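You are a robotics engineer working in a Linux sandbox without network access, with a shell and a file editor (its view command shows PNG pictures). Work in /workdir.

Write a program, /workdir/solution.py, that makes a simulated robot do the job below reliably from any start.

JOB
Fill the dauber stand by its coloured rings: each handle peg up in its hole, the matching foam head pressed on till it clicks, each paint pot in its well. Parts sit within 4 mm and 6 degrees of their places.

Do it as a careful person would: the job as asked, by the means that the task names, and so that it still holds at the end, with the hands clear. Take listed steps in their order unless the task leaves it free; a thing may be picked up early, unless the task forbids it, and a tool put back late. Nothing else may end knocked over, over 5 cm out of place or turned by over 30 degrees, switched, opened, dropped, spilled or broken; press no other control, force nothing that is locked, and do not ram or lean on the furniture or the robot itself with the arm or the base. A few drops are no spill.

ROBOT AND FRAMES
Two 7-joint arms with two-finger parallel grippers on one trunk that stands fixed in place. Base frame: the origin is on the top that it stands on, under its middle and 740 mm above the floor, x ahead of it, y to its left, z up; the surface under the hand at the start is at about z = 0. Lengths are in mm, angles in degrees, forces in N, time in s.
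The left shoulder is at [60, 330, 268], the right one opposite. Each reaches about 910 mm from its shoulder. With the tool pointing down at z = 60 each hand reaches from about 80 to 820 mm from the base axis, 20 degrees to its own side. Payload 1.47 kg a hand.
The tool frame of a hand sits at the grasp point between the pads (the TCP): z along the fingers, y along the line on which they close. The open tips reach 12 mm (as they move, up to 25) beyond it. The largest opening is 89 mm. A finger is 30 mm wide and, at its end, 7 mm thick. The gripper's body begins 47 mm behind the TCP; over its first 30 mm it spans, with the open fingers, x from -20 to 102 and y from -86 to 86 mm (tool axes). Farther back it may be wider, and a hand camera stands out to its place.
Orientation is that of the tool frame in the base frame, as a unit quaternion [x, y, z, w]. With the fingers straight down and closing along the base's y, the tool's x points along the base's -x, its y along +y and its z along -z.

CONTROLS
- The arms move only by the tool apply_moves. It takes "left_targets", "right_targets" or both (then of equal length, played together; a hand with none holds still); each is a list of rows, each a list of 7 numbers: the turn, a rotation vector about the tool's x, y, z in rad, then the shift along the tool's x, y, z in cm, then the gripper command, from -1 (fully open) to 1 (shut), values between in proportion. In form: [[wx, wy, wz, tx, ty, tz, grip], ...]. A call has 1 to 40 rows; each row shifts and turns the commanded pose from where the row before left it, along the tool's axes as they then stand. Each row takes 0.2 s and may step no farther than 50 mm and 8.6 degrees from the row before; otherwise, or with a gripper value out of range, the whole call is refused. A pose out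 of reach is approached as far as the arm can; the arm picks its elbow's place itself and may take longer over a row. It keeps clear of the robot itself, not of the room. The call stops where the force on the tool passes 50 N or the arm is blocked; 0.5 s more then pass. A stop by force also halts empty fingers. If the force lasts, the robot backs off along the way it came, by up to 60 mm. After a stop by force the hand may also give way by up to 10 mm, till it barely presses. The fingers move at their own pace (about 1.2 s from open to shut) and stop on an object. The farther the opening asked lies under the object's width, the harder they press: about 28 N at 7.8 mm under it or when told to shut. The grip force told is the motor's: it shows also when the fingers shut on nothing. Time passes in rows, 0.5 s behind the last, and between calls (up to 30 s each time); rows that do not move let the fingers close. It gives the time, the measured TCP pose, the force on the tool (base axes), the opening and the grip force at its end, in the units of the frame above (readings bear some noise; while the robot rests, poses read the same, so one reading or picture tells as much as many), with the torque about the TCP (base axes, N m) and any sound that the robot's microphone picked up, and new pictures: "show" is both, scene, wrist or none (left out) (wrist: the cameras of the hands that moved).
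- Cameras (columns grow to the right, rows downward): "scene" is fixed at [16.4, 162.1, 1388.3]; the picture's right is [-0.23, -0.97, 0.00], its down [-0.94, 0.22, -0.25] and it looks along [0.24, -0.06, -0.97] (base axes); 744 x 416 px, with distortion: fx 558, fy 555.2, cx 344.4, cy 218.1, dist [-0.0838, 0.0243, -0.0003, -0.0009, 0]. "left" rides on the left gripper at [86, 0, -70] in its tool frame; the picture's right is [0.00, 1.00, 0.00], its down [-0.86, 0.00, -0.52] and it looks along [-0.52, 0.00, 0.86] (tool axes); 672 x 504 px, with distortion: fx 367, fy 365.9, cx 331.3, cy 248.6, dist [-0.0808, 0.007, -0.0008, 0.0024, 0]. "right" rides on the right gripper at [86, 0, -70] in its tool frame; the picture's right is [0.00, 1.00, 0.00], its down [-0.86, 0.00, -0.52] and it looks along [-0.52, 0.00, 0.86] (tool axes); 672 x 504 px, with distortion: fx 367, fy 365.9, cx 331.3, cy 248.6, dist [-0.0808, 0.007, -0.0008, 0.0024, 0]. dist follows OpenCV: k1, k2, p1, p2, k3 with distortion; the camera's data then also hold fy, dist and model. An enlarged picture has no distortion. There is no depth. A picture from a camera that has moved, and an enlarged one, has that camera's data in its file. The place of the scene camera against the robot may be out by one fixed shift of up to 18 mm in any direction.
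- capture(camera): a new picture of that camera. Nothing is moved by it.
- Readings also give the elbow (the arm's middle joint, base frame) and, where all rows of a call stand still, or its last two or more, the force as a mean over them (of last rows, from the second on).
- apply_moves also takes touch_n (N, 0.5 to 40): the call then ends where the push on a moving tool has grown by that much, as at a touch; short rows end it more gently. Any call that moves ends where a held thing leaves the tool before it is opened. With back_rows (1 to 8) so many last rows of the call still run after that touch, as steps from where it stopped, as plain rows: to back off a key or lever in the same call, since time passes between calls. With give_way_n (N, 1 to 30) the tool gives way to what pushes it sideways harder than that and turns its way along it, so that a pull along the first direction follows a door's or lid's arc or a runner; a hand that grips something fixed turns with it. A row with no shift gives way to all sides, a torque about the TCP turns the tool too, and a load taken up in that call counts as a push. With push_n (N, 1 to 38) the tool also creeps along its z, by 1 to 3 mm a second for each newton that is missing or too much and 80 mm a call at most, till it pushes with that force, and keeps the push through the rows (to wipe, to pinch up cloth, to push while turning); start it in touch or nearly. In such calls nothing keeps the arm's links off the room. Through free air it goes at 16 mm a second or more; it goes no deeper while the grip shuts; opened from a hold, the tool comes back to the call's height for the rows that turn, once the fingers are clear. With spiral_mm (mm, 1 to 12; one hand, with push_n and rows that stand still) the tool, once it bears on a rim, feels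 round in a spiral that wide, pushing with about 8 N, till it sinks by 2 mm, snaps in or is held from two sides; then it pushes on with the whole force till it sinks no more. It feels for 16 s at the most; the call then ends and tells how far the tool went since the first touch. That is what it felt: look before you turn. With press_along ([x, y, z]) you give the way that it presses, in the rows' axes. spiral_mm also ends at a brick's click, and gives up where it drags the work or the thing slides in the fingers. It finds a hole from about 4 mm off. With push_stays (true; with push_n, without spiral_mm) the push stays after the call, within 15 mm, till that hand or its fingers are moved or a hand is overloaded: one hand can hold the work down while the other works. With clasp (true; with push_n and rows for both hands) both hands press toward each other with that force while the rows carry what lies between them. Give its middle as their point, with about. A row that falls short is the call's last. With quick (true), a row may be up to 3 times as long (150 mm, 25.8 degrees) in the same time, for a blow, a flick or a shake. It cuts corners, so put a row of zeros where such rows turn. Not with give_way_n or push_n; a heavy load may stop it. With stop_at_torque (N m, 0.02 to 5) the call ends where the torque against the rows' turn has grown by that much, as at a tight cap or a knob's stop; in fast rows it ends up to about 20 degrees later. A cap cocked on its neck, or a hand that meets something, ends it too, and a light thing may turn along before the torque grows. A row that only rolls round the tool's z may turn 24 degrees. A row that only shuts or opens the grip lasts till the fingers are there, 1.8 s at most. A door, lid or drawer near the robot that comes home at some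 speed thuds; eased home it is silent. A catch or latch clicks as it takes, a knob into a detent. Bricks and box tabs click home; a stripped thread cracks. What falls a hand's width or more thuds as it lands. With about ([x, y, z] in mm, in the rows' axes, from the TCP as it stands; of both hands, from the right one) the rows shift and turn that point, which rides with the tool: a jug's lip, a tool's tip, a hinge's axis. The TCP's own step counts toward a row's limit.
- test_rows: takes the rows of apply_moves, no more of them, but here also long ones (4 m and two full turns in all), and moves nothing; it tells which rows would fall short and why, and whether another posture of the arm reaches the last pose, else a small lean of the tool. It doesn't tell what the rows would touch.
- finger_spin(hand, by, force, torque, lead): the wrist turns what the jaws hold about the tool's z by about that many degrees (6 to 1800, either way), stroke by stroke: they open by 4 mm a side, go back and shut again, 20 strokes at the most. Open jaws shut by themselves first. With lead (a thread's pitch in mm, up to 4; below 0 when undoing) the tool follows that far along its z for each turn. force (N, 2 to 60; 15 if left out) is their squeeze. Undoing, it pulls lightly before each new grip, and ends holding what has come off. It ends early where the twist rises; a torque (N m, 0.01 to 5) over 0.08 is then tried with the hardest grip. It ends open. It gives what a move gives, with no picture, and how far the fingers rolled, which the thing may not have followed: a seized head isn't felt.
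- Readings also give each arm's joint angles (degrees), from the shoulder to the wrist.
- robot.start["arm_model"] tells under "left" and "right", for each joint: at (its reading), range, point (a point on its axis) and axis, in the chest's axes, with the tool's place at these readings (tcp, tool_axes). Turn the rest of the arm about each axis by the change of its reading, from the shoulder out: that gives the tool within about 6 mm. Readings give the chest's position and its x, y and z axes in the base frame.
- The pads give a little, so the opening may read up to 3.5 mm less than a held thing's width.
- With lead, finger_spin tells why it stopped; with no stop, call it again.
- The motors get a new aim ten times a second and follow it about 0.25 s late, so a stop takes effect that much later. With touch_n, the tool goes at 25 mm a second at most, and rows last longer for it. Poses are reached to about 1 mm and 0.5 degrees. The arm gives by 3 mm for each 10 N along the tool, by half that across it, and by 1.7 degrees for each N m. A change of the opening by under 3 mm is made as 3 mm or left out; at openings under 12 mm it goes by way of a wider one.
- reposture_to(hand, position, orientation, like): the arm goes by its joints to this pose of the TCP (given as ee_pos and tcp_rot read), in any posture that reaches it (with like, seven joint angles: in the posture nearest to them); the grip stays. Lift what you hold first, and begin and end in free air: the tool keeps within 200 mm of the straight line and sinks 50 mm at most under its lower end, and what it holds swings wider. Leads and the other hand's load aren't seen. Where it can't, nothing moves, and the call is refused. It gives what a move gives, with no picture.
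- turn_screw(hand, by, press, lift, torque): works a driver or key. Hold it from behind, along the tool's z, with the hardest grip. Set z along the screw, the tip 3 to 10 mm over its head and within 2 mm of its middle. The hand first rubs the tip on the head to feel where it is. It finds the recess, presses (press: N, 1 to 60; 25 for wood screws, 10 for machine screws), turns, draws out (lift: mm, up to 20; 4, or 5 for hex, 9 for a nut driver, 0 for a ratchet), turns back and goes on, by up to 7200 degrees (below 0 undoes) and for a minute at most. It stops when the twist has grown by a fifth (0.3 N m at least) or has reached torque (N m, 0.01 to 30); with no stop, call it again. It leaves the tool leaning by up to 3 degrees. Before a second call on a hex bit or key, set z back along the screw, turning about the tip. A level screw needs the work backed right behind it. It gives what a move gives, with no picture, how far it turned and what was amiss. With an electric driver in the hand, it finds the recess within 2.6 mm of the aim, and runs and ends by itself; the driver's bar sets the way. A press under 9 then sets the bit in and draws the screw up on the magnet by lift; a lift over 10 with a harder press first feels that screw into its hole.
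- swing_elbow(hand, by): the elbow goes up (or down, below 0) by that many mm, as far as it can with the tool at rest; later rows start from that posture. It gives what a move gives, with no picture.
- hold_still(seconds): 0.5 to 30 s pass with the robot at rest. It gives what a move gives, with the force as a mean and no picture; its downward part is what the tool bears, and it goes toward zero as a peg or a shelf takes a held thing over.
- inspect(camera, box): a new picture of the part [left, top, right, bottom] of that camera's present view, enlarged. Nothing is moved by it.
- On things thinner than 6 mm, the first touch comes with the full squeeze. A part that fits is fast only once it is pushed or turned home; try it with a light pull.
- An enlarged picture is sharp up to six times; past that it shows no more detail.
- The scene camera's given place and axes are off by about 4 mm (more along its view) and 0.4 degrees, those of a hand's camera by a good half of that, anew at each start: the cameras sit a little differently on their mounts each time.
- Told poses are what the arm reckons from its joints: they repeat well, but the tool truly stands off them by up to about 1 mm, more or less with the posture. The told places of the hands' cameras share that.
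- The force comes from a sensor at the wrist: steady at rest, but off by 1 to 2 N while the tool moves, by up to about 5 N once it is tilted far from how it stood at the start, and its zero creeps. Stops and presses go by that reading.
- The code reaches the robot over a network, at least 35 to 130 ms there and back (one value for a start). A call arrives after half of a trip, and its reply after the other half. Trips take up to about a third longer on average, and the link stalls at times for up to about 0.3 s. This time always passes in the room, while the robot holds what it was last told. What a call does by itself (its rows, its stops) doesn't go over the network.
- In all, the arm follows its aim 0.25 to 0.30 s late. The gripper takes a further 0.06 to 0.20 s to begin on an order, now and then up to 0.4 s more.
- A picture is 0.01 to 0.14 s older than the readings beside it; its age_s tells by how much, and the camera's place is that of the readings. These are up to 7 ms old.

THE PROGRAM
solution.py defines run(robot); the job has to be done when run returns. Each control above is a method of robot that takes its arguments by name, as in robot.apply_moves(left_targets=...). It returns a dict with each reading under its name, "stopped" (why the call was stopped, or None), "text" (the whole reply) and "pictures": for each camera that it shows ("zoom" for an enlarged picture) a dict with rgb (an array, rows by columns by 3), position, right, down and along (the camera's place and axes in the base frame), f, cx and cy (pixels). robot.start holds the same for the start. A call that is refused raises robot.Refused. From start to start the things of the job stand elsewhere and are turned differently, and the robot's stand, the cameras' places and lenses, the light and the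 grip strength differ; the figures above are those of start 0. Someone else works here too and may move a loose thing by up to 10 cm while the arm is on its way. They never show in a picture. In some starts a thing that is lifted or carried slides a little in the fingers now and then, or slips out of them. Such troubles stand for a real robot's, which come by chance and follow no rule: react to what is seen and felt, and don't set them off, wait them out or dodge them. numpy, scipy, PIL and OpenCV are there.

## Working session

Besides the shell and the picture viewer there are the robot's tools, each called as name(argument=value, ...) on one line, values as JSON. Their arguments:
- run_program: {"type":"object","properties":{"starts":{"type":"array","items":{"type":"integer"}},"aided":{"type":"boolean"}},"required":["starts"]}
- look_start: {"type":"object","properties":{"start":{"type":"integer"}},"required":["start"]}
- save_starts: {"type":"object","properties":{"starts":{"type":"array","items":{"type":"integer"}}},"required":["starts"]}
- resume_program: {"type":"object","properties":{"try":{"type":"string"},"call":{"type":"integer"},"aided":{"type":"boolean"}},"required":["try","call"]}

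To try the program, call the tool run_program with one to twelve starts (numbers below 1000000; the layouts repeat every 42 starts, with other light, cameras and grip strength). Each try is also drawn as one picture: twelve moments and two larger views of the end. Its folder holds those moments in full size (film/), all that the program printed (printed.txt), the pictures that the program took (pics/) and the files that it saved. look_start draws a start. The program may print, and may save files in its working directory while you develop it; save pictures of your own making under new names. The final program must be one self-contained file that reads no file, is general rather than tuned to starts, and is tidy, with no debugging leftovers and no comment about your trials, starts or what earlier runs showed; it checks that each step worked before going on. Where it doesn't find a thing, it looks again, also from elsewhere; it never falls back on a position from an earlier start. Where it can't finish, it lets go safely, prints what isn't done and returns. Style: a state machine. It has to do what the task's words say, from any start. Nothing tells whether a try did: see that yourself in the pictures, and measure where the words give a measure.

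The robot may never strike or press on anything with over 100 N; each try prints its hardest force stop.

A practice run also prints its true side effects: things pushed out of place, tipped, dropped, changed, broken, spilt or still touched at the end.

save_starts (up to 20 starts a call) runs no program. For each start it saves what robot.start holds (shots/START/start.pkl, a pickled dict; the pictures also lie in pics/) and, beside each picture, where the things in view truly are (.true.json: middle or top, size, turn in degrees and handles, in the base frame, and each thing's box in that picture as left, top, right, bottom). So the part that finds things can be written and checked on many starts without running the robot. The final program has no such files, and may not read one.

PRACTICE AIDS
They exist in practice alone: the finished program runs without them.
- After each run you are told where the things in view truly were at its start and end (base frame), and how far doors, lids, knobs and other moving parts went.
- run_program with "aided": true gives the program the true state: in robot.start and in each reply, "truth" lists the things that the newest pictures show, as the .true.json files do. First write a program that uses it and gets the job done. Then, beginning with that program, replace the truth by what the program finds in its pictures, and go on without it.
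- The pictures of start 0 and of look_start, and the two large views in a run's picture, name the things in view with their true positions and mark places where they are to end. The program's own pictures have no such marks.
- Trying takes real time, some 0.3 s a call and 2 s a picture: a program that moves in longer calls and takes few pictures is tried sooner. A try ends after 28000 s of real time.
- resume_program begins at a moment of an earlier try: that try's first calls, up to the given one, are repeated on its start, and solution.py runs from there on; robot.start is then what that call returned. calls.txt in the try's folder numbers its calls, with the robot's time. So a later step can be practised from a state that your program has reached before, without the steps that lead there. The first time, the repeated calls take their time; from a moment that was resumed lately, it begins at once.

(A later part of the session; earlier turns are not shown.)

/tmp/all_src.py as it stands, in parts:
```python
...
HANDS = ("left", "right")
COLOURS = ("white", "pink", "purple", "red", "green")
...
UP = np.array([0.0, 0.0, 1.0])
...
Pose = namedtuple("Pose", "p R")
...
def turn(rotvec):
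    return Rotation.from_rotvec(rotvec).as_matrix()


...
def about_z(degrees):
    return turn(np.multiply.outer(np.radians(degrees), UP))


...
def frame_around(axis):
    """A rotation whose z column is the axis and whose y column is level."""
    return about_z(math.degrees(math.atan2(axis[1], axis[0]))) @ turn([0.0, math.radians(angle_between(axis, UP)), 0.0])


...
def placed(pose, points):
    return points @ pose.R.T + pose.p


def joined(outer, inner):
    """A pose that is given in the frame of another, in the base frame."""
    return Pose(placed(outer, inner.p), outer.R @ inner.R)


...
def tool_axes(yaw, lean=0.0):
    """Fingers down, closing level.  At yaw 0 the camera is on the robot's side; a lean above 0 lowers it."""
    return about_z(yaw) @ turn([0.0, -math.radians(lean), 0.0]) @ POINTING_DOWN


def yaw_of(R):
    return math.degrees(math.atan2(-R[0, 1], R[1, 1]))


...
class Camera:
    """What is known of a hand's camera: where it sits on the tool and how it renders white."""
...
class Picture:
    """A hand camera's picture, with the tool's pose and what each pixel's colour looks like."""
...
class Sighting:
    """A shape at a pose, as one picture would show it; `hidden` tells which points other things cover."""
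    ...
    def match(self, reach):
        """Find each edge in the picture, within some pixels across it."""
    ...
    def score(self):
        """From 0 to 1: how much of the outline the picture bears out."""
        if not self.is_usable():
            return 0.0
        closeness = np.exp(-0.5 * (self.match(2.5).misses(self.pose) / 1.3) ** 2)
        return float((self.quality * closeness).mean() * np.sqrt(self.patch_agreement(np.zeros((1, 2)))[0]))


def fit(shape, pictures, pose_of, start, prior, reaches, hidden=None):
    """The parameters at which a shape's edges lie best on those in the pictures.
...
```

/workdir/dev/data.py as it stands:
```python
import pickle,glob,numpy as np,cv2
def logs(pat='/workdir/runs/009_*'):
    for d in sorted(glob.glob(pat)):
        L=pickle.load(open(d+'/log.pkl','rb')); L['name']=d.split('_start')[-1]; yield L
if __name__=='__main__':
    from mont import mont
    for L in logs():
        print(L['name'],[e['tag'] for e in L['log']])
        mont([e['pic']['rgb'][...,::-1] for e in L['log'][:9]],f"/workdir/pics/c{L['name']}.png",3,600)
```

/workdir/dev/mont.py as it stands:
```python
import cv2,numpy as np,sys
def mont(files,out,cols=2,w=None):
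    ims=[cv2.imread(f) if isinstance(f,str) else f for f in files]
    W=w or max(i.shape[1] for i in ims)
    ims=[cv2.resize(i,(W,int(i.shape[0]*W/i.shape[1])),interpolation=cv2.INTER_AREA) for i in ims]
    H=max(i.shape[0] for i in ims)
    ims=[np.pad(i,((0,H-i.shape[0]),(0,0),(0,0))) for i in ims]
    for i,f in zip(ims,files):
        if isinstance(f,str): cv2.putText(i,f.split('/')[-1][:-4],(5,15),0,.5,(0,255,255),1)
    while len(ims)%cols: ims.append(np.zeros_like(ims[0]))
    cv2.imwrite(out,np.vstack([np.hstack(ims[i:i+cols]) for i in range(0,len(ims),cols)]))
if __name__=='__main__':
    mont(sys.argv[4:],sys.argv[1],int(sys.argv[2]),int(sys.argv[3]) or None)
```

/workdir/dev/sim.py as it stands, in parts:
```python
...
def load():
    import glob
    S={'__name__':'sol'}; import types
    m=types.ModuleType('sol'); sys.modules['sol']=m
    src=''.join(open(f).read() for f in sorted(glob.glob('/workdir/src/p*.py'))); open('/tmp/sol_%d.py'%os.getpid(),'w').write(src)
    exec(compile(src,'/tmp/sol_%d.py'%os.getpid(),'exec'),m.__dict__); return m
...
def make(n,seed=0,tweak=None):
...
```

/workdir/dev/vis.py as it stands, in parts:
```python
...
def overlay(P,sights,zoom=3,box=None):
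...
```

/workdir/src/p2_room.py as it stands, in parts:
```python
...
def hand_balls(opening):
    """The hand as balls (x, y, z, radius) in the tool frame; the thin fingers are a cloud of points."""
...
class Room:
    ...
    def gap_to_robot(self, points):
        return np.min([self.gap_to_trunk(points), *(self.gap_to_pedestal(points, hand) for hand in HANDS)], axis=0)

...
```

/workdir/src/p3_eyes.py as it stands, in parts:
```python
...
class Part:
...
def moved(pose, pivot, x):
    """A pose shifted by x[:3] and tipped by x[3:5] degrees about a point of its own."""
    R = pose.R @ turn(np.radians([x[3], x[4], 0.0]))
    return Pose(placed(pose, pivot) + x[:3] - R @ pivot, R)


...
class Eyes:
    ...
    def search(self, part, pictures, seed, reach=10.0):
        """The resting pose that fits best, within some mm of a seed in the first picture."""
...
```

```bash
cd /workdir && cat > dev/d2.py <<'E'
from sim import *
import re
np.set_printoptions(precision=0,suppress=True,linewidth=200)
f,job=make(0); room=job.room
out=pickle.load(open('/workdir/runs/014_start0/probe.pkl','rb'))
from collections import Counter
print(Counter(re.sub(r'[-\d.]+','#',o[-1])[:170] for o in out).most_common(8))
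rows=[]
for h,c,ang,lean,yaw,near,d,t in out:
    m=re.search(r"\(row 3: the arm would meet the robot's body; short by ([\d.]+) mm and ([\d.]+)",t)
    if not m: continue
    p=near+d*float(m[1]); R=tool_axes(yaw,lean); B=hand_balls(56.); pts=p+B[:,:3]@R.T
    g=room.gap_to_robot(pts)-B[:,3]; i=g.argmin()
    rows.append((h,c,ang,lean,yaw,60+float(m[1]),g[i],B[i],pts[i,2],'no clear' in t))
for r in rows: print(r[0][0],r[1],int(r[2]),'lean',r[3],'yaw',r[4],'dist',r[5],'gap %.0f'%r[6],r[7],'z%.0f'%r[8],'*' if r[9] else '')
E
cd dev; python d2.py | cut -c1-900 | head -150
```

```text
[("right hand would fall short: row # (row #: the arm would meet the robot's body; short by # mm and # degrees; no clear posture reaches the last pose from here)", 96), ("right hand would fall short: row #, # (row #: the arm would meet the robot's body; short by # mm and # degrees; no clear posture reaches the last pose from here)", 47), ('right hand would fall short: row #, #, # (row #: joint #, # at its end (# is at the shoulder); short by # mm and # degrees; no clear posture reaches the last pose from he', 29), ('left hand would fall short: row #, # (row #: joint # at its end (# is at the shoulder); short by # mm and # degrees; no clear posture reaches the last pose from here)', 11), ('right hand would fall short: row # (row #: joint # at its end (# is at the shoulder); short by # mm and # degrees; no clear posture reaches the last pose from here)', 10), ("left hand would fall short: 
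r (60, -330) 55 lean 0 yaw 0 dist 207.0 gap 77 [   0.    0. -165.   45.] z195 *
r (60, -330) 55 lean 0 yaw 30 dist 196.0 gap 47 [ 92.   0. -80.  22.] z110 *
r (60, -330) 55 lean 0 yaw 180 dist 197.0 gap 67 [   0.    0. -165.   45.] z195 *
r (60, -330) 55 lean 0 yaw 210 dist 196.0 gap 58 [ -47.    0. -108.   19.] z138 *
r (60, -330) 55 lean 0 yaw 240 dist 197.0 gap 54 [ -47.    0. -108.   19.] z138 *
r (60, -330) 55 lean 0 yaw 270 dist 210.0 gap 75 [ -47.    0. -108.   19.] z138 *
r (60, -330) 55 lean 0 yaw 300 dist 209.0 gap 60 [ 92.   0. -80.  22.] z110 *
r (60, -330) 55 lean 0 yaw 330 dist 207.0 gap 69 [ 92.   0. -80.  22.] z110 *
r (60, -330) 55 lean 24 yaw 0 dist 219.0 gap 59 [   0.    0. -165.   45.] z181 *
r (60, -330) 55 lean 24 yaw 180 dist 129.0 gap 23 [-15.  35.  22.   0.] z16 *
r (60, -330) 55 lean 24 yaw 210 dist 107.0 gap 11 [-15.  35.  22.   0.] z16 *
r (60, -330) 55 lean 24 yaw 240 dist 82.0 gap 1 [-15. -28.  22.   0.] z16 *
r (60, -330) 55 lean 24 yaw 270 dist 100.0 gap 1 [-15. -35.  22.   0.] z16 *
r (60, -330) 55 lean 24 yaw 300 dist 126.0 gap 21 [-15. -35.  22.   0.] z16 *
r (60, -330) 55 lean 24 yaw 330 dist 169.0 gap 46 [   0.  -25. -100.   32.] z121 *
r (60, -330) 55 lean -24 yaw 0 dist 129.0 gap 15 [ 92.   0. -80.  22.] z141 *
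r (60, -330) 55 lean -24 yaw 30 dist 122.0 gap 7 [ 92.   0. -80.  22.] z141 *
r (60, -330) 55 lean -24 yaw 60 dist 135.0 gap 7 [ 92.   0. -80.  22.] z141 *
r (60, -330) 55 lean -24 yaw 90 dist 136.0 gap 10 [ 92.   0. -80.  22.] z141 *
r (60, -330) 55 lean -24 yaw 300 dist 233.0 gap 83 [   0.    0. -165.   45.] z181 *
r (60, -330) 55 lean -24 yaw 330 dist 158.0 gap 44 [   0.  -25. -100.   32.] z121 *
r (60, -330) 55 lean -50 yaw 0 dist 130.0 gap 26 [ 15. -35.  22.   0.] z28 *
r (60, -330) 55 lean -50 yaw 30 dist 111.0 gap 11 [ 92.   0. -80.  22.] z152 *
r (60, -330) 55 lean -50 yaw 60 dist 83.0 gap -4 [ 92.   0. -80.  22.] z152 *
r (60, -330) 55 lean -50 yaw 90 dist 104.0 gap 6 [ 92.   0. -80.  22.] z152 *
r (60, -330) 55 lean -50 yaw 330 dist 147.0 gap 43 [ 92.   0. -80.  22.] z152 *
r (60, -330) 55 lean 45 yaw 180 dist 130.0 gap 25 [-15.  35.  22.   0.] z25 *
r (60, -330) 55 lean 45 yaw 210 dist 110.0 gap 15 [-15.  35.  22.   0.] z25 *
r (60, -330) 55 lean 45 yaw 240 dist 83.0 gap 7 [  0. -28.  22.   0.] z15 *
r (60, -330) 55 lean 45 yaw 270 dist 104.0 gap 10 [  0. -35.  22.   0.] z15 *
r (60, -330) 55 lean 45 yaw 300 dist 129.0 gap 25 [-15. -35.  22.   0.] z25 *
r (60, -330) 55 lean 45 yaw 330 dist 147.0 gap 32 [  0. -56. -60.  15.] z73 *
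r (60, -330) 90 lean 0 yaw 270 dist 196.0 gap -8 [ 92.   0. -80.  22.] z110 *
r (60, -330) 90 lean -24 yaw 330 dist 250.0 gap 8 [ 92.   0. -80.  22.] z141 *
r (60, -330) 0 lean 0 yaw 0 dist 196.0 gap 34 [ 92.   0. -80.  22.] z110 *
r (60, -330) 0 lean 0 yaw 30 dist 191.0 gap 48 [ 92.   0. -80.  22.] z110 *
r (60, -330) 0 lean 24 yaw 180 dist 93.0 gap 5 [ -47.    0. -108.   19.] z148 *
r (60, -330) 0 lean 24 yaw 240 dist 135.0 gap 29 [-15. -35.  22.   0.] z16 *
r (60, -330) 0 lean 24 yaw 270 dist 166.0 gap 47 [   0.  -25. -100.   32.] z121 *
r (60, -330) 0 lean 24 yaw 300 dist 215.0 gap 60 [   0.    0. -165.   45.] z181 *
r (60, -330) 0 lean -24 yaw 0 dist 138.0 gap 8 [ 92.   0. -80.  22.] z141 *
r (60, -330) 0 lean -24 yaw 30 dist 135.0 gap 9 [ 92.   0. -80.  22.] z141 *
r (60, -330) 0 lean -24 yaw 60 dist 135.0 gap 22 [ 92.   0. -80.  22.] z141 *
r (60, -330) 0 lean -24 yaw 270 dist 179.0 gap 57 [   0.  -25. -100.   32.] z121 *
r (60, -330) 0 lean -24 yaw 300 dist 135.0 gap 22 [ 92.   0. -80.  22.] z141 *
r (60, -330) 0 lean -24 yaw 330 dist 130.0 gap 8 [ 92.   0. -80.  22.] z141 *
r (60, -330) 0 lean -50 yaw 0 dist 86.0 gap -4 [ 92.   0. -80.  22.] z152 *
r (60, -330) 0 lean -50 yaw 30 dist 116.0 gap 15 [ 92.   0. -80.  22.] z152 *
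r (60, -330) 0 lean -50 yaw 60 dist 137.0 gap 32 [15. 35. 22.  0.] z28 *
r (60, -330) 0 lean -50 yaw 90 dist 154.0 gap 45 [  0.  49. -38.  15.] z55 *
r (60, -330) 0 lean -50 yaw 270 dist 155.0 gap 46 [  0. -49. -38.  15.] z55 *
r (60, -330) 0 lean -50 yaw 300 dist 139.0 gap 34 [ 15. -35.  22.   0.] z28 *
r (60, -330) 0 lean -50 yaw 330 dist 118.0 gap 17 [ 92.   0. -80.  22.] z152 *
r (60, -330) 0 lean 45 yaw 180 dist 85.0 gap 10 [-15.  28.  22.   0.] z25 *
r (60, -330) 0 lean 45 yaw 210 dist 115.0 gap 17 [-15. -35.  22.   0.] z25 *
r (60, -330) 0 lean 45 yaw 240 dist 138.0 gap 32 [-15. -35.  22.   0.] z25 *
r (60, -330) 0 lean 45 yaw 270 dist 156.0 gap 46 [  0. -56. -60.  15.] z73 *
r (0, 0) 0 lean 0 yaw 0 dist 125.0 gap -37 [ 92.   0. -80.  22.] z110 *
r (0, 0) 0 lean 0 yaw 30 dist 80.0 gap -27 [  0.  22. -72.  26.] z102 *
r (0, 0) 0 lean 0 yaw 60 dist 105.0 gap -18 [  0.  49. -38.  15.] z68 *
r (0, 0) 0 lean 0 yaw 180 dist 73.0 gap -26 [   0.  -25. -100.   32.] z130 *
r (0, 0) 0 lean 0 yaw 210 dist 80.0 gap -27 [  0. -22. -72.  26.] z102 *
r (0, 0) 0 lean 0 yaw 240 dist 105.0 gap -18 [  0. -49. -38.  15.] z68 *
r (0, 0) 0 lean 0 yaw 270 dist 119.0 gap -22 [  0. -56. -60.  15.] z90 *
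r (0, 0) 0 lean 0 yaw 300 dist 105.0 gap -18 [  0. -49. -38.  15.] z68 *
r (0, 0) 0 lean 0 yaw 330 dist 80.0 gap -27 [  0. -22. -72.  26.] z102 *
r (0, 0) 0 lean 24 yaw 60 dist 123.0 gap -23 [  0.  56. -60.  15.] z85 *
r (0, 0) 0 lean 24 yaw 210 dist 82.0 gap -11 [-47.   0. -89.  19.] z130 *
r (0, 0) 0 lean 24 yaw 240 dist 106.0 gap -5 [  0. -49. -38.  15.] z65 *
r (0, 0) 0 lean 24 yaw 270 dist 114.0 gap -20 [  0. -49. -38.  15.] z65 *
r (0, 0) 0 lean 24 yaw 300 dist 123.0 gap -23 [  0. -56. -60.  15.] z85 *
r (0, 0) 0 lean -24 yaw 0 dist 74.0 gap -12 [ 92.   0. -80.  22.] z141 *
r (0, 0) 0 lean -24 yaw 30 dist 82.0 gap -6 [ 92.   0. -80.  22.] z141 *
r (0, 0) 0 lean -24 yaw 60 dist 106.0 gap -5 [  0.  49. -38.  15.] z65 *
r (0, 0) 0 lean -24 yaw 90 dist 114.0 gap -20 [  0.  49. -38.  15.] z65 *
r (0, 0) 0 lean -24 yaw 240 dist 130.0 gap -16 [  0. -56. -60.  15.] z85 *
r (0, 0) 0 lean -24 yaw 270 dist 114.0 gap -20 [  0. -49. -38.  15.] z65 *
r (0, 0) 0 lean -24 yaw 300 dist 105.0 gap -5 [  0. -49. -38.  15.] z65 *
r (0, 0) 0 lean -24 yaw 330 dist 82.0 gap -6 [ 92.   0. -80.  22.] z141 *
r (0, 0) 0 lean -50 yaw 30 dist 85.0 gap -2 [15. 35. 22.  0.] z28 *
r (0, 0) 0 lean -50 yaw 60 dist 108.0 gap -1 [ 15.  48. -16.   0.] z52 *
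r (0, 0) 0 lean -50 yaw 90 dist 114.0 gap -14 [  0.  49. -38.  15.] z55 *
r (0, 0) 0 lean -50 yaw 270 dist 114.0 gap -14 [  0. -49. -38.  15.] z55 *
r (0, 0) 0 lean -50 yaw 300 dist 108.0 gap -1 [ 15. -48. -16.   0.] z52 *
r (0, 0) 0 lean -50 yaw 330 dist 85.0 gap -2 [ 15. -35.  22.   0.] z28 *
r (0, 0) 0 lean 45 yaw 210 dist 85.0 gap -2 [-15. -35.  22.   0.] z25 *
r (0, 0) 0 lean 45 yaw 240 dist 108.0 gap -2 [-15. -48. -16.   0.] z52 *
r (0, 0) 0 lean 45 yaw 270 dist 114.0 gap -16 [  0. -49. -38.  15.] z57 *
r (0, 0) -50 lean 24 yaw 180 dist 101.0 gap -4 [  0. -49. -38.  15.] z65 *
r (0, 0) -50 lean 24 yaw 210 dist 114.0 gap -16 [  0. -56. -60.  15.] z85 *
r (0, 0) -50 lean 24 yaw 240 dist 127.0 gap -8 [   0.  -25. -100.   32.] z121 *
r (0, 0) -50 lean -24 yaw 0 dist 101.0 gap -4 [  0.  49. -38.  15.] z65 *
r (0, 0) -50 lean -24 yaw 30 dist 115.0 gap -16 [  0.  56. -60.  15.] z85 *
r (0, 0) -50 lean -24 yaw 60 dist 127.0 gap -8 [   0.   25. -100.   32.] z121 *
r (0, 0) -50 lean -24 yaw 330 dist 77.0 gap -6 [ 92.   0. -80.  22.] z141 *
r (0, 0) -50 lean -50 yaw 0 dist 102.0 gap 2 [ 15.  48. -16.   0.] z52 *
r (0, 0) -50 lean -50 yaw 30 dist 114.0 gap -10 [  0.  49. -38.  15.] z55 *
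r (0, 0) -50 lean -50 yaw 330 dist 74.0 gap -7 [15. 28. 22.  0.] z28 *
r (0, 0) -50 lean 45 yaw 180 dist 102.0 gap 2 [-15. -48. -16.   0.] z52 *
r (0, 0) -50 lean 45 yaw 210 dist 114.0 gap -11 [  0. -49. -38.  15.] z57 *
r (0, 0) -50 lean 45 yaw 240 dist 129.0 gap -9 [  0. -56. -60.  15.] z73 *
l (0, 0) 50 lean 24 yaw 120 dist 127.0 gap -8 [   0.   25. -100.   32.] z121 *
l (0, 0) 50 lean 24 yaw 150 dist 114.0 gap -16 [  0.  56. -60.  15.] z85 *
l (0, 0) 50 lean 24 yaw 180 dist 102.0 gap -4 [  0.  49. -38.  15.] z65 *
l (0, 0) 50 lean -24 yaw 0 dist 102.0 gap -4 [  0. -49. -38.  15.] z65 *
l (0, 0) 50 lean -24 yaw 30 dist 77.0 gap -6 [ 92.   0. -80.  22.] z141 *
l (0, 0) 50 lean -24 yaw 300 dist 127.0 gap -8 [   0.  -25. -100.   32.] z121 *
l (0, 0) 50 lean -24 yaw 330 dist 114.0 gap -16 [  0. -56. -60.  15.] z85 *
l (0, 0) 50 lean -50 yaw 0 dist 102.0 gap 2 [ 15. -48. -16.   0.] z52 *
l (0, 0) 50 lean -50 yaw 30 dist 75.0 gap -6 [ 15. -28.  22.   0.] z28 *
l (0, 0) 50 lean -50 yaw 330 dist 114.0 gap -10 [  0. -49. -38.  15.] z55 *
l (0, 0) 50 lean 45 yaw 180 dist 104.0 gap 4 [-15.  48. -16.   0.] z52 *
```

```bash
cd /workdir && ls runs/012_start1/pics | head -8; ls runs/012_start1/pics | wc -l; cat runs/012_start1/pics/$(ls runs/012_start1/pics | grep json | sed -n 5p) | head -c 900; echo; grep -E 'calibrate' runs/012_start1/trace.txt; cat dev/vis.py | head -60
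```

```text
000_left.json
000_left.png
000_right.json
000_right.png
000_scene.json
000_scene.png
004_right.json
004_right.png
110
{"position": [467.6, 220.3, 440.0], "right": [0.0015, -1.0, 0.0012], "down": [-0.9554, -0.0012, 0.2953], "along": [-0.2953, -0.0015, -0.9554], "f": 367.0, "cx": 331.3, "cy": 248.6, "fy": 365.9, "dist": [-0.0808, 0.007, -0.0008, 0.0024, 0], "model": "radial", "age_s": 0.055}
    calibrate True [318.28, 179.83] -0.13 mount [86.764, -0.982, -69.075] [-0.0306, 0.0645, 0.0444] cast [0.0851, -0.1118] board [379.8, 181.0]
    calibrate True [317.94, 179.9] 0.07 mount [86.396, 0.543, -71.644] [0.1062, 0.0606, 0.0015] cast [0.0811, -0.1099] board [380.1, 179.3]
"""dev helpers: load solution pieces, make Pictures from logs, overlays"""
import numpy as np,cv2,pickle,glob,sys,time
from mont import mont
from data import logs
np.set_printoptions(precision=2,suppress=True,linewidth=220)
src=''.join(open(f).read() for f in sorted(glob.glob('/workdir/src/p*.py')))
open('/tmp/all_src.py','w').write(src)
exec(compile(src,'/tmp/all_src.py','exec'),globals())
def pictures(L,cams=None):
    cams=cams or {h:Camera() for h in HANDS}; out=[]
    for h in HANDS:
        es=[e for e in L['log'] if e['hand']==h]; m=cams[h].told_mount
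        def tcp(e):
            c=e['pic']; return c['position']-np.column_stack([c['right'],c['down'],c['along']])@m.R.T@m.p
        off=np.mean([tcp(e)-e['pose'][0] for e in es],0)
        for e in es:
            P=Picture(e['pic'],cams[h],tcp(e)-off,e['width']); P.tag=e['tag']; P.hand=h; P.raw=e['pic']['rgb']; out.append(P)
    return out,cams
def overlay(P,sights,zoom=3,box=None):
    if box is None:
        px=np.vstack([s.pixels for s in sights]); c=(px.min(0)+px.max(0))/2; r=(px.max(0)-px.min(0)).max()/2+10; box=(*(c-r),*(c+r)); zoom=300/(2*r)
    x0,y0,x1,y1=box; M=np.array([[zoom,0,-zoom*x0],[0,zoom,-zoom*y0]],float)
    im=cv2.warpAffine(np.ascontiguousarray(P.raw[...,::-1]),M,(int(round((x1-x0)*zoom)),int(round((y1-y0)*zoom))),flags=cv2.INTER_CUBIC)
    for s in sights:
        for i,p in enumerate(s.pixels):
            q=1 if s.quality is None else s.quality[i]
            cv2.circle(im,tuple(np.rint((p-[x0,y0])*zoom*16).astype(int)),16,(0,int(255*q),int(255*(1-q))),-1,cv2.LINE_AA,4)
    return im
def label(im,t): cv2.putText(im,t,(3,14),0,.45,(0,255,255),1); return im
def calib(L,Ps,h,extra=False):
    cam=[P for P in Ps if P.hand==h][0].camera; pics=[P for P in Ps if P.hand==h and P.tag=='cal']; c=np.array(L['truth']['dauber stand']['centre'][:2])
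    rings=Rings([4,3,2,1,0]); m=cam.told_mount
    def pose_of(x):
        cam.mount=Pose(m.p+x[4:7],m.R@turn(np.radians(x[7:10]))); return Pose(np.array([c[0]+x[0],c[1]+x[1],x[2]]),about_z(x[3]))
    x=fit(rings,pics,pose_of,np.zeros(10),lambda x:np.r_[x[2]/1.5,x[4:7]/3,x[7:]/.4],(8,4,2,2))
    pose=pose_of(x); S=[Sighting(P,rings,pose) for P in pics]; sc=[s.score() for s in S]
    return x,pose,S,sc
def setup(L,verbose=False):
    room=Room({'left':np.array([60,330,268.]),'right':np.array([60,-330,268.])},500); eyes=Eyes(room)
    room.parts={(k,c):Part(k,c) for k in KINDS for c in range(5)}
    Ps,_=pictures(L,eyes.cameras); c=np.array(L['truth']['dauber stand']['centre'][:2])
    first=[P for P in Ps if P.hand=='right'][0]; ok=eyes.find_stand(first); 
    if ok: eyes.find_board([first])
    if verbose: print(L['name'],ok,room.stand.xy-c,round(room.stand.yaw,2),room.board.xy-c,round(room.board.yaw,2),end=' | ')
    for h in ('right','left'):
        pics=[P for P in Ps if P.hand==h and P.tag=='cal']; sc=eyes.calibrate(eyes.cameras[h],pics)
        if verbose: print(np.array(eyes.ring_colours),'%.2f'%sc,room.stand.xy-c,eyes.cameras[h].cast,end=' | ')
    for P in Ps: P.classify()
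    eyes.find_board([P for P in Ps if P.tag in('cal','survey')])
    if verbose: print(room.board.xy-c,round(room.board.yaw,2))
    return eyes,Ps
def part_of(room,name): w=name.split(); return room.parts[w[-1],COLOURS.index(w[0])]
```

```bash
cd /workdir && cat > dev/runpics.py <<'E'
from vis import *
import re,json,os
from PIL import Image
def nums(s): return np.array([float(x) for x in re.findall(r'-?\d+\.?\d*(?:e-?\d+)?',s)])
def runpics(d):
    """yields (n, picture, part name, state, following trace lines)"""
    L=open(d+'/trace.txt').read().splitlines(); files=sorted(f for f in glob.glob(d+'/pics/*.png') if '/000_' not in f)
    cams={h:Camera() for h in HANDS}; hand=None
    for l in L:
        if l.strip().startswith('pic '): hand=l.split()[2]
        if 'calibrate True' in l:
            c=cams[hand]; m=re.search(r'mount (\[.*?\]) (\[.*?\]) cast (\[.*?\])',l); c.mount=Pose(nums(m[1]),c.told_mount.R@turn(np.radians(nums(m[2])))); c.cast=nums(m[3])
    state=name=''
    for i,l in enumerate(L):
        if l[:1].isupper(): w=l.split(); state,name=w[0],' '.join(w[1:3])
        m=re.match(r'\s+pic (\d+) (\w+) tcp (\[.*?\]) w ([\d.]+)',l)
        if m:
            j=i+1
            while j<len(L) and not L[j].strip().startswith('pic '): j+=1
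            def get(m=m):
                f=files[int(m[1])-1]; data=json.load(open(f[:-3]+'json')); data['rgb']=np.array(Image.open(f).convert('RGB')); assert m[2] in f
                P=Picture(data,cams[m[2]],nums(m[3]),float(m[4])); P.raw=data['rgb']; P.width=float(m[4]); return P
            yield int(m[1]),get,name,state,L[i:j]
def inhand_cases(d):
    for n,get,name,state,lines in runpics(d):
        for l in lines:
            m=re.search(r'in_hand ([\d.]+) foot (\[.*?\]) was (\[.*?\]) axis (\[.*?\]) was (\[.*?\]) (\[.*?\]) tilt [\d.]+ ERR (\[.*?\])',l)
            if m:
                a=np.radians(nums(m[5])); ax=np.array([a[0],a[1],-np.sqrt(max(0,1-a@a))]); w=name.split()
                yield n,get,Part(w[1],COLOURS.index(w[0])),Pose(nums(m[3]),frame_around(ax)),nums(m[6])-nums(m[7])
E
cat > dev/v12.py <<'E'
from runpics import *
np.set_printoptions(precision=1)
ims=[]
for d in ['012_start1','011_start0','012_start10']:
    for n,get,part,held,true in inhand_cases('/workdir/runs/'+d):
        if d=='012_start1' and n>43: continue
        P=get(); tool=P.tool; pivot=part.solid.middle
        squash = np.diag([1.0, min(1.0, P.width / (2 * part.solid.radius)) if part.kind == "head" else 1.0, 1.0])
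        def pose_of(x):
            pose = moved(held, pivot, x); return joined(tool, Pose(squash @ pose.p, squash @ pose.R))
        s=f"{d[4:]} {n} {part.name:14s} w{P.width} "
        for sl in (0,4,9,-4,-8):
            start=np.append(-sl*UP@tool.R,[0,0.]); x=fit(part.solid,[P],pose_of,start,lambda x:(x-start)/(1.0,0.7,3.0,2.0,2.0),(9,4,2))
            e=placed(joined(tool,moved(held,pivot,x)),pivot)-true; S=Sighting(P,part.solid,pose_of(x))
            s+=f"| {S.score():.2f} {np.hypot(*e[:2]):.1f} {e[2]:+.1f} "
            if d=='012_start1' and n in(42,43) and sl in (0,-4): ims.append(overlay(P,[S]))
        print(s)
mont(ims,'/workdir/pics/ih.png',4,400)
E
cd dev; OMP_NUM_THREADS=1 python v12.py
```

```text
start1 16 pink handle    w19.7 | 0.39 0.9 +0.1 | 0.38 0.8 -1.5 | 0.31 1.0 -9.5 | 0.38 1.0 +0.0 | 0.23 0.7 +5.1 
start1 19 white handle   w19.7 | 0.43 0.7 -0.4 | 0.42 1.0 -1.0 | 0.32 0.6 -6.8 | 0.42 0.4 +0.4 | 0.28 0.7 +5.3 
start1 22 purple handle  w19.7 | 0.31 0.3 +0.4 | 0.30 0.3 -3.2 | 0.24 0.6 -7.3 | 0.31 0.3 +1.0 | 0.18 0.5 +5.4 
start1 25 green handle   w19.7 | 0.64 1.6 -0.4 | 0.62 1.7 -2.9 | 0.59 1.9 -7.8 | 0.63 1.4 -0.0 | 0.49 1.5 +8.4 
start1 28 red handle     w19.7 | 0.59 1.6 -1.9 | 0.59 1.8 -2.3 | 0.57 1.9 -6.7 | 0.59 1.4 -1.5 | 0.43 1.1 +2.3 
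start1 31 green head     w40.5 | 0.79 0.4 +0.2 | 0.79 0.4 +0.2 | 0.05 0.6 -9.0 | 0.79 0.4 +0.3 | 0.09 0.3 +9.7 
start1 34 red head       w40.1 | 0.79 0.2 +0.2 | 0.79 0.2 +0.1 | 0.05 1.2 -10.2 | 0.79 0.2 +0.1 | 0.08 0.5 +9.9 
start1 39 pink head      w40.1 | 0.88 0.6 -0.4 | 0.88 0.6 -0.4 | 0.53 0.7 -2.2 | 0.88 0.6 -0.4 | 0.04 0.5 +6.2 
start1 42 white head     w34.3 | 0.68 0.7 -5.4 | 0.66 0.5 -5.9 | 0.47 0.7 -13.2 | 0.74 1.5 +0.1 | 0.73 1.6 +0.4 
start1 43 white head     w40.1 | 0.49 0.4 -6.8 | 0.51 0.2 -10.0 | 0.41 0.7 -14.5 | 0.69 1.3 -0.0 | 0.70 1.4 +0.2 
start0 17 pink handle    w19.7 | 0.46 0.5 -0.2 | 0.45 0.8 -2.9 | 0.32 0.8 -10.4 | 0.46 0.7 -0.3 | 0.30 0.3 +4.3 
start0 20 white handle   w19.7 | 0.51 0.2 -0.0 | 0.51 0.5 -0.6 | 0.41 0.7 -7.4 | 0.50 0.3 +0.5 | 0.35 0.4 +5.4 
start0 23 purple handle  w19.7 | 0.37 1.2 -0.4 | 0.37 1.6 -0.9 | 0.29 1.4 -7.5 | 0.34 0.7 +0.7 | 0.22 0.4 +5.8 
start0 26 green handle   w19.7 | 0.60 1.8 -1.0 | 0.57 1.8 -3.2 | 0.43 1.8 -10.3 | 0.61 1.9 -1.1 | 0.40 1.6 +3.3 
start0 29 red handle     w19.7 | 0.62 0.6 -0.3 | 0.60 0.7 -2.6 | 0.41 0.6 -10.5 | 0.63 0.8 -0.4 | 0.42 0.2 +4.4 
start0 32 green head     w40.1 | 0.88 0.7 +0.1 | 0.88 0.7 +0.0 | 0.62 1.4 -1.3 | 0.87 0.7 +0.1 | 0.07 1.2 +8.4 
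start0 35 red head       w40.1 | 0.90 0.8 -0.6 | 0.89 0.8 -0.6 | 0.90 0.8 -0.6 | 0.90 0.8 -0.5 | 0.05 1.1 +8.3 
start0 38 pink head      w40.1 | 0.74 0.8 -1.0 | 0.73 0.9 -1.0 | 0.72 0.9 -1.2 | 0.74 0.8 -1.0 | 0.07 0.6 +8.8 
start0 41 purple head    w40.1 | 0.77 0.6 -0.9 | 0.77 0.5 -0.8 | 0.06 0.9 -10.6 | 0.76 0.7 -0.9 | 0.17 0.9 +9.6 
start0 44 white head     w40.1 | 0.75 1.9 -0.2 | 0.72 1.9 -0.6 | 0.39 2.1 -8.0 | 0.73 2.0 +0.1 | 0.40 2.4 +5.4 
start0 47 purple pot     w34.1 | 0.55 1.1 -0.8 | 0.49 2.1 -1.5 | 0.09 1.7 -9.1 | 0.47 1.2 -0.7 | 0.05 1.4 +7.5 
start0 50 green pot      w33.6 | 0.66 1.1 -0.3 | 0.67 1.1 -0.2 | 0.15 1.5 -7.4 | 0.09 0.7 +5.4 | 0.12 0.9 +12.3 
start0 53 white pot      w34.1 | 0.70 1.4 -0.7 | 0.23 3.4 -5.7 | 0.24 1.6 -8.5 | 0.53 0.9 +0.4 | 0.13 2.4 +8.8 
start0 56 pink pot       w33.6 | 0.69 0.4 +0.8 | 0.70 0.4 +0.8 | 0.16 0.8 -6.9 | 0.07 0.4 +6.3 | 0.11 1.0 +13.1 
start0 59 red pot        w34.1 | 0.64 0.6 +0.7 | 0.13 3.0 -4.7 | 0.09 0.7 -7.7 | 0.64 0.7 +0.6 | 0.05 0.8 +9.6 
start10 16 pink handle    w19.5 | 0.40 1.6 -0.7 | 0.41 1.5 -3.0 | 0.31 1.2 -11.0 | 0.40 1.8 -0.8 | 0.29 1.5 +6.2 
start10 19 white handle   w19.5 | 0.43 0.4 +0.5 | 0.44 0.6 -0.4 | 0.33 0.2 -7.1 | 0.42 0.4 +1.7 | 0.31 0.8 +6.2 
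start10 22 purple handle  w19.5 | 0.33 0.4 +4.7 | 0.52 1.4 -1.2 | 0.53 1.7 -1.7 | 0.30 1.2 +11.5 | 0.26 1.3 +17.9 
start10 23 purple handle  w19.5 | 0.52 3.1 -2.7 | 0.53 3.3 -3.0 | 0.34 3.3 -10.5 | 0.52 2.7 -2.0 | 0.33 2.4 +2.9 
start10 26 green handle   w19.5 | 0.73 1.6 -0.7 | 0.60 1.5 -3.1 | 0.39 1.4 -11.3 | 0.73 1.6 -0.7 | 0.48 0.9 +4.1 
start10 29 red handle     w19.5 | 0.74 1.2 -0.7 | 0.63 1.3 -3.0 | 0.54 2.3 -9.9 | 0.74 1.4 -0.7 | 0.58 1.5 +6.4 
start10 32 green head     w40.0 | 0.77 0.5 -0.0 | 0.77 0.5 -0.0 | 0.40 0.7 -2.0 | 0.77 0.6 +0.0 | 0.09 0.0 +8.7 
start10 35 pink head      w40.3 | 0.75 0.1 -0.3 | 0.75 0.1 -0.3 | 0.08 1.0 -8.7 | 0.75 0.1 -0.3 | 0.07 0.3 +8.9 
start10 38 purple head    w40.0 | 0.86 0.7 +0.3 | 0.84 0.7 +0.4 | 0.04 0.8 -9.1 | 0.84 0.7 +0.3 | 0.16 0.6 +10.2 
start10 41 white head     w40.0 | 0.63 0.8 -0.1 | 0.21 0.4 -5.4 | 0.24 0.8 -7.8 | 0.56 1.2 +0.3 | 0.30 2.0 +10.5 
start10 45 white pot      w34.1 | 0.67 1.0 -0.2 | 0.44 1.0 -0.7 | 0.18 1.1 -8.6 | 0.53 1.4 +1.0 | 0.11 0.7 +7.9 
start10 48 purple pot     w33.5 | 0.07 0.6 +5.6 | 0.65 0.8 +0.1 | 0.63 0.6 -0.1 | 0.07 1.2 +10.8 | 0.09 0.6 +12.9 
start10 49 purple pot     w33.5 | 0.65 0.8 -0.0 | 0.62 0.5 -0.2 | 0.11 0.8 -8.2 | 0.64 0.8 -0.0 | 0.07 2.5 +10.9 
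start10 52 green pot      w34.1 | 0.63 1.0 -0.0 | 0.15 1.1 -5.6 | 0.10 2.0 -8.2 | 0.63 1.0 -0.1 | 0.05 1.8 +8.0 
start10 55 pink pot       w33.5 | 0.62 0.3 +0.8 | 0.53 0.5 +0.3 | 0.07 0.8 -6.8 | 0.25 1.0 +1.9 | 0.05 0.7 +9.1 
start10 58 red pot        w33.5 | 0.23 1.0 +3.0 | 0.85 0.5 +0.4 | 0.85 0.5 +0.4 | 0.08 0.9 +9.5 | 0.06 0.8 +12.6 
start10 59 red pot        w33.5 | 0.85 1.0 +1.2 | 0.85 1.0 +1.2 | 0.24 1.0 -2.4 | 0.80 1.2 +2.0 | 0.08 1.0 +11.0 
start10 62 pink pot       w33.5 | 0.49 0.8 +0.1 | 0.70 1.1 +0.1 | 0.08 1.3 -6.9 | 0.04 0.9 +7.0 | 0.08 0.8 +12.0 
start10 65 green pot      w34.1 | 0.62 0.2 +0.4 | 0.22 2.6 -2.3 | 0.12 0.2 -7.5 | 0.61 0.3 +0.3 | 0.05 0.7 +9.0 
start10 68 green pot      w34.1 | 0.65 0.9 -0.6 | 0.17 2.2 -6.8 | 0.13 0.6 -8.8 | 0.64 0.9 -0.6 | 0.07 2.0 +9.3 
start10 71 pink pot       w33.5 | 0.65 0.6 +0.6 | 0.48 1.0 -0.5 | 0.08 0.2 -7.2 | 0.26 1.3 +1.8 | 0.06 0.3 +7.1 
start10 74 pink pot       w33.5 | 0.68 0.2 +0.0 | 0.68 0.2 +0.1 | 0.12 0.1 -7.2 | 0.07 0.1 +6.3 | 0.10 0.7 +12.3 
```

```bash
cd /workdir && cat > dev/v13.py <<'E'
from runpics import *
np.set_printoptions(precision=1,floatmode='fixed',sign='+')
ims=[]
for d in ['012_start1','011_start0','012_start10','012_start6','012_start19']:
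    for n,get,part,held,true in inhand_cases('/workdir/runs/'+d):
        if part.kind!='handle': continue
        P=get(); tool=P.tool; pivot=part.solid.middle
        def pose_of(x): return joined(tool,moved(held, pivot, x))
        best=[]
        for sl in (0,4,9,-4):
            start=np.append(-sl*UP@tool.R,[0,0.]); x=fit(part.solid,[P],pose_of,start,lambda x:(x-start)/(1.0,0.7,3.0,2.0,2.0),(9,4,2))
            S=Sighting(P,part.solid,pose_of(x)); best.append((S.score()-.004*abs(sl),x,S))
        sc,x,S=max(best,key=lambda b:b[0])
        L=about_z(yaw_of(tool.R))
        print(f"{d[4:]:8s} {n} {part.name:14s} lean {math.degrees(math.asin(-(L.T@tool.R)[2,0])):3.0f} {sc:.2f} prior err",(placed(pose_of(np.zeros(5)),pivot)-true)@L,'fit err',(placed(pose_of(x),pivot)-true)@L,'axis',np.degrees(pose_of(np.zeros(5)).R[:,2]@L)[:2],np.degrees(pose_of(x).R[:,2]@L)[:2])
        if d=='012_start10': ims.append(overlay(P,[S]))
mont(ims,'/workdir/pics/ih.png',3,500)
E
cd dev; OMP_NUM_THREADS=1 python v13.py; cd ..; for d in 011_start0 012_start10 012_start6 012_start19; do echo $d; grep -E '^INSERT|home_in' runs/$d/trace.txt | awk '/INSERT/{printf "\n%s %s:",$2,$3} /home_in/{printf " x"}' | tr '\n' ';'; echo; done
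```

```text
start1   16 pink handle    lean  12 0.39 prior err [-0.0 +0.6 +0.0] fit err [+0.5 +0.7 +0.1] axis [-0.2 -0.1] [-0.0 -0.1]
start1   19 white handle   lean   0 0.43 prior err [-0.0 +0.5 +0.0] fit err [+0.5 +0.4 -0.4] axis [-0.1 +0.3] [-0.1 +0.5]
start1   22 purple handle  lean   1 0.31 prior err [+0.0 +0.4 -0.2] fit err [+0.2 -0.3 +0.4] axis [-0.2 -0.3] [-0.5 +0.8]
start1   25 green handle   lean   0 0.64 prior err [+0.2 +1.0 +0.3] fit err [+1.3 +0.9 -0.4] axis [-0.3 -0.2] [-0.0 +0.2]
start1   28 red handle     lean  -0 0.59 prior err [+0.4 +0.3 -0.8] fit err [+1.4 +0.8 -1.9] axis [-0.0 +0.4] [+0.3 -0.3]
start0   17 pink handle    lean  12 0.46 prior err [-0.1 +0.5 -0.2] fit err [+0.4 +0.3 -0.2] axis [-0.0 -0.2] [-0.4 +0.3]
start0   20 white handle   lean   0 0.51 prior err [+0.3 -0.4 -0.4] fit err [+0.1 -0.1 -0.0] axis [-0.2 -0.4] [-0.3 -0.8]
start0   23 purple handle  lean   0 0.37 prior err [+0.3 -0.4 +0.1] fit err [+1.1 -0.3 -0.4] axis [-0.2 -0.2] [-0.5 +0.1]
start0   26 green handle   lean  12 0.60 prior err [+0.7 -0.1 -0.5] fit err [+1.9 -0.4 -1.1] axis [-0.1 -0.0] [+0.3 +0.9]
start0   29 red handle     lean  12 0.62 prior err [+0.0 +0.1 -0.1] fit err [+0.6 +0.2 -0.3] axis [+0.0 +0.2] [+0.0 +0.4]
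start10  16 pink handle    lean  13 0.40 prior err [+1.1 +0.2 -0.7] fit err [+1.5 +0.7 -0.7] axis [-0.3 -0.2] [+0.1 -1.0]
start10  19 white handle   lean   1 0.43 prior err [-0.2 -0.2 -0.1] fit err [+0.4 +0.0 +0.5] axis [-0.5 -0.3] [-0.8 -0.3]
start10  22 purple handle  lean  -0 0.50 prior err [+0.3 +0.0 +8.8] fit err [+1.4 -0.0 -1.2] axis [+0.1 +0.1] [+0.3 +0.3]
start10  23 purple handle  lean   1 0.52 prior err [+2.2 +0.4 -1.3] fit err [+3.1 +0.4 -2.7] axis [-0.3 +0.1] [+0.2 +0.2]
start10  26 green handle   lean  12 0.73 prior err [-0.3 -1.1 -0.7] fit err [+1.2 -0.9 -0.7] axis [-0.2 -0.1] [-0.9 -0.2]
start10  29 red handle     lean  12 0.74 prior err [-0.3 -0.5 +0.2] fit err [+0.9 -0.9 -0.7] axis [-0.2 -0.0] [+0.6 +0.6]
start6   16 pink handle    lean  12 0.47 prior err [-0.1 -0.1 +0.4] fit err [+0.1 +0.1 +0.7] axis [-0.2 -0.0] [-0.6 -0.1]
start6   19 white handle   lean   0 0.54 prior err [+0.8 +0.4 -0.2] fit err [+0.3 +0.4 +0.5] axis [+0.0 +0.1] [-0.4 +0.3]
start6   22 purple handle  lean   1 0.40 prior err [-0.1 -0.6 -0.2] fit err [+1.0 -0.5 -1.5] axis [-0.4 +0.2] [+0.3 -0.2]
start6   25 green handle   lean  12 0.76 prior err [+1.5 -0.2 +0.3] fit err [+2.5 -0.3 -0.8] axis [-0.0 -0.1] [-0.1 +0.2]
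start6   28 red handle     lean  12 0.73 prior err [+1.5 -0.2 -0.3] fit err [+2.7 +0.3 -1.2] axis [-0.3 -0.3] [-0.6 -0.9]
start19  16 pink handle    lean  12 0.45 prior err [+0.4 +0.0 -0.1] fit err [+0.8 +0.2 -0.5] axis [-0.1 -0.2] [+0.2 -0.7]
start19  19 white handle   lean  -0 0.51 prior err [-0.1 +0.1 +0.1] fit err [-0.1 +0.1 +0.4] axis [+0.1 -0.1] [-0.2 +0.0]
start19  22 purple handle  lean   1 0.35 prior err [-0.3 +0.2 -0.2] fit err [+0.3 +0.1 -1.0] axis [-0.3 +0.1] [-0.3 +0.2]
start19  25 green handle   lean  12 0.74 prior err [+0.9 +0.2 -0.3] fit err [+2.2 -0.0 -1.3] axis [-0.3 +0.2] [-0.1 +0.6]
start19  28 red handle     lean  12 0.75 prior err [+0.8 -0.3 -0.0] fit err [+2.5 -0.2 -1.0] axis [-0.0 -0.1] [+0.1 -0.3]
011_start0
;pink handle:;white handle:;purple handle:;green handle:;red handle:;green head:;red head:;pink head:;purple head:;white head:;purple pot:;green pot:;white pot:;pink pot:;red pot:
012_start10
;pink handle: x;white handle: x;purple handle: x;green handle: x;red handle: x;green head: x;pink head: x;purple head: x;white head: x;white pot: x;purple pot: x;green pot:;pink pot:;red pot: x;pink pot:;green pot:;green pot: x;pink pot:;pink pot: x
012_start6
;pink handle: x;white handle: x;purple handle: x;green handle: x;red handle: x;green head: x;red head: x;pink head: x;purple head: x;white head:;white head: x;purple pot: x;green pot: x;white pot: x;pink pot: x
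012_start19
;pink handle: x;white handle: x;purple handle: x;green handle: x;red handle: x;green head: x;purple head: x;red head: x;pink head: x;white head: x;purple pot: x x x x;green pot:;white pot:;white pot: x;pink pot: x;red pot: x;green pot:;green pot:;green pot: x
```

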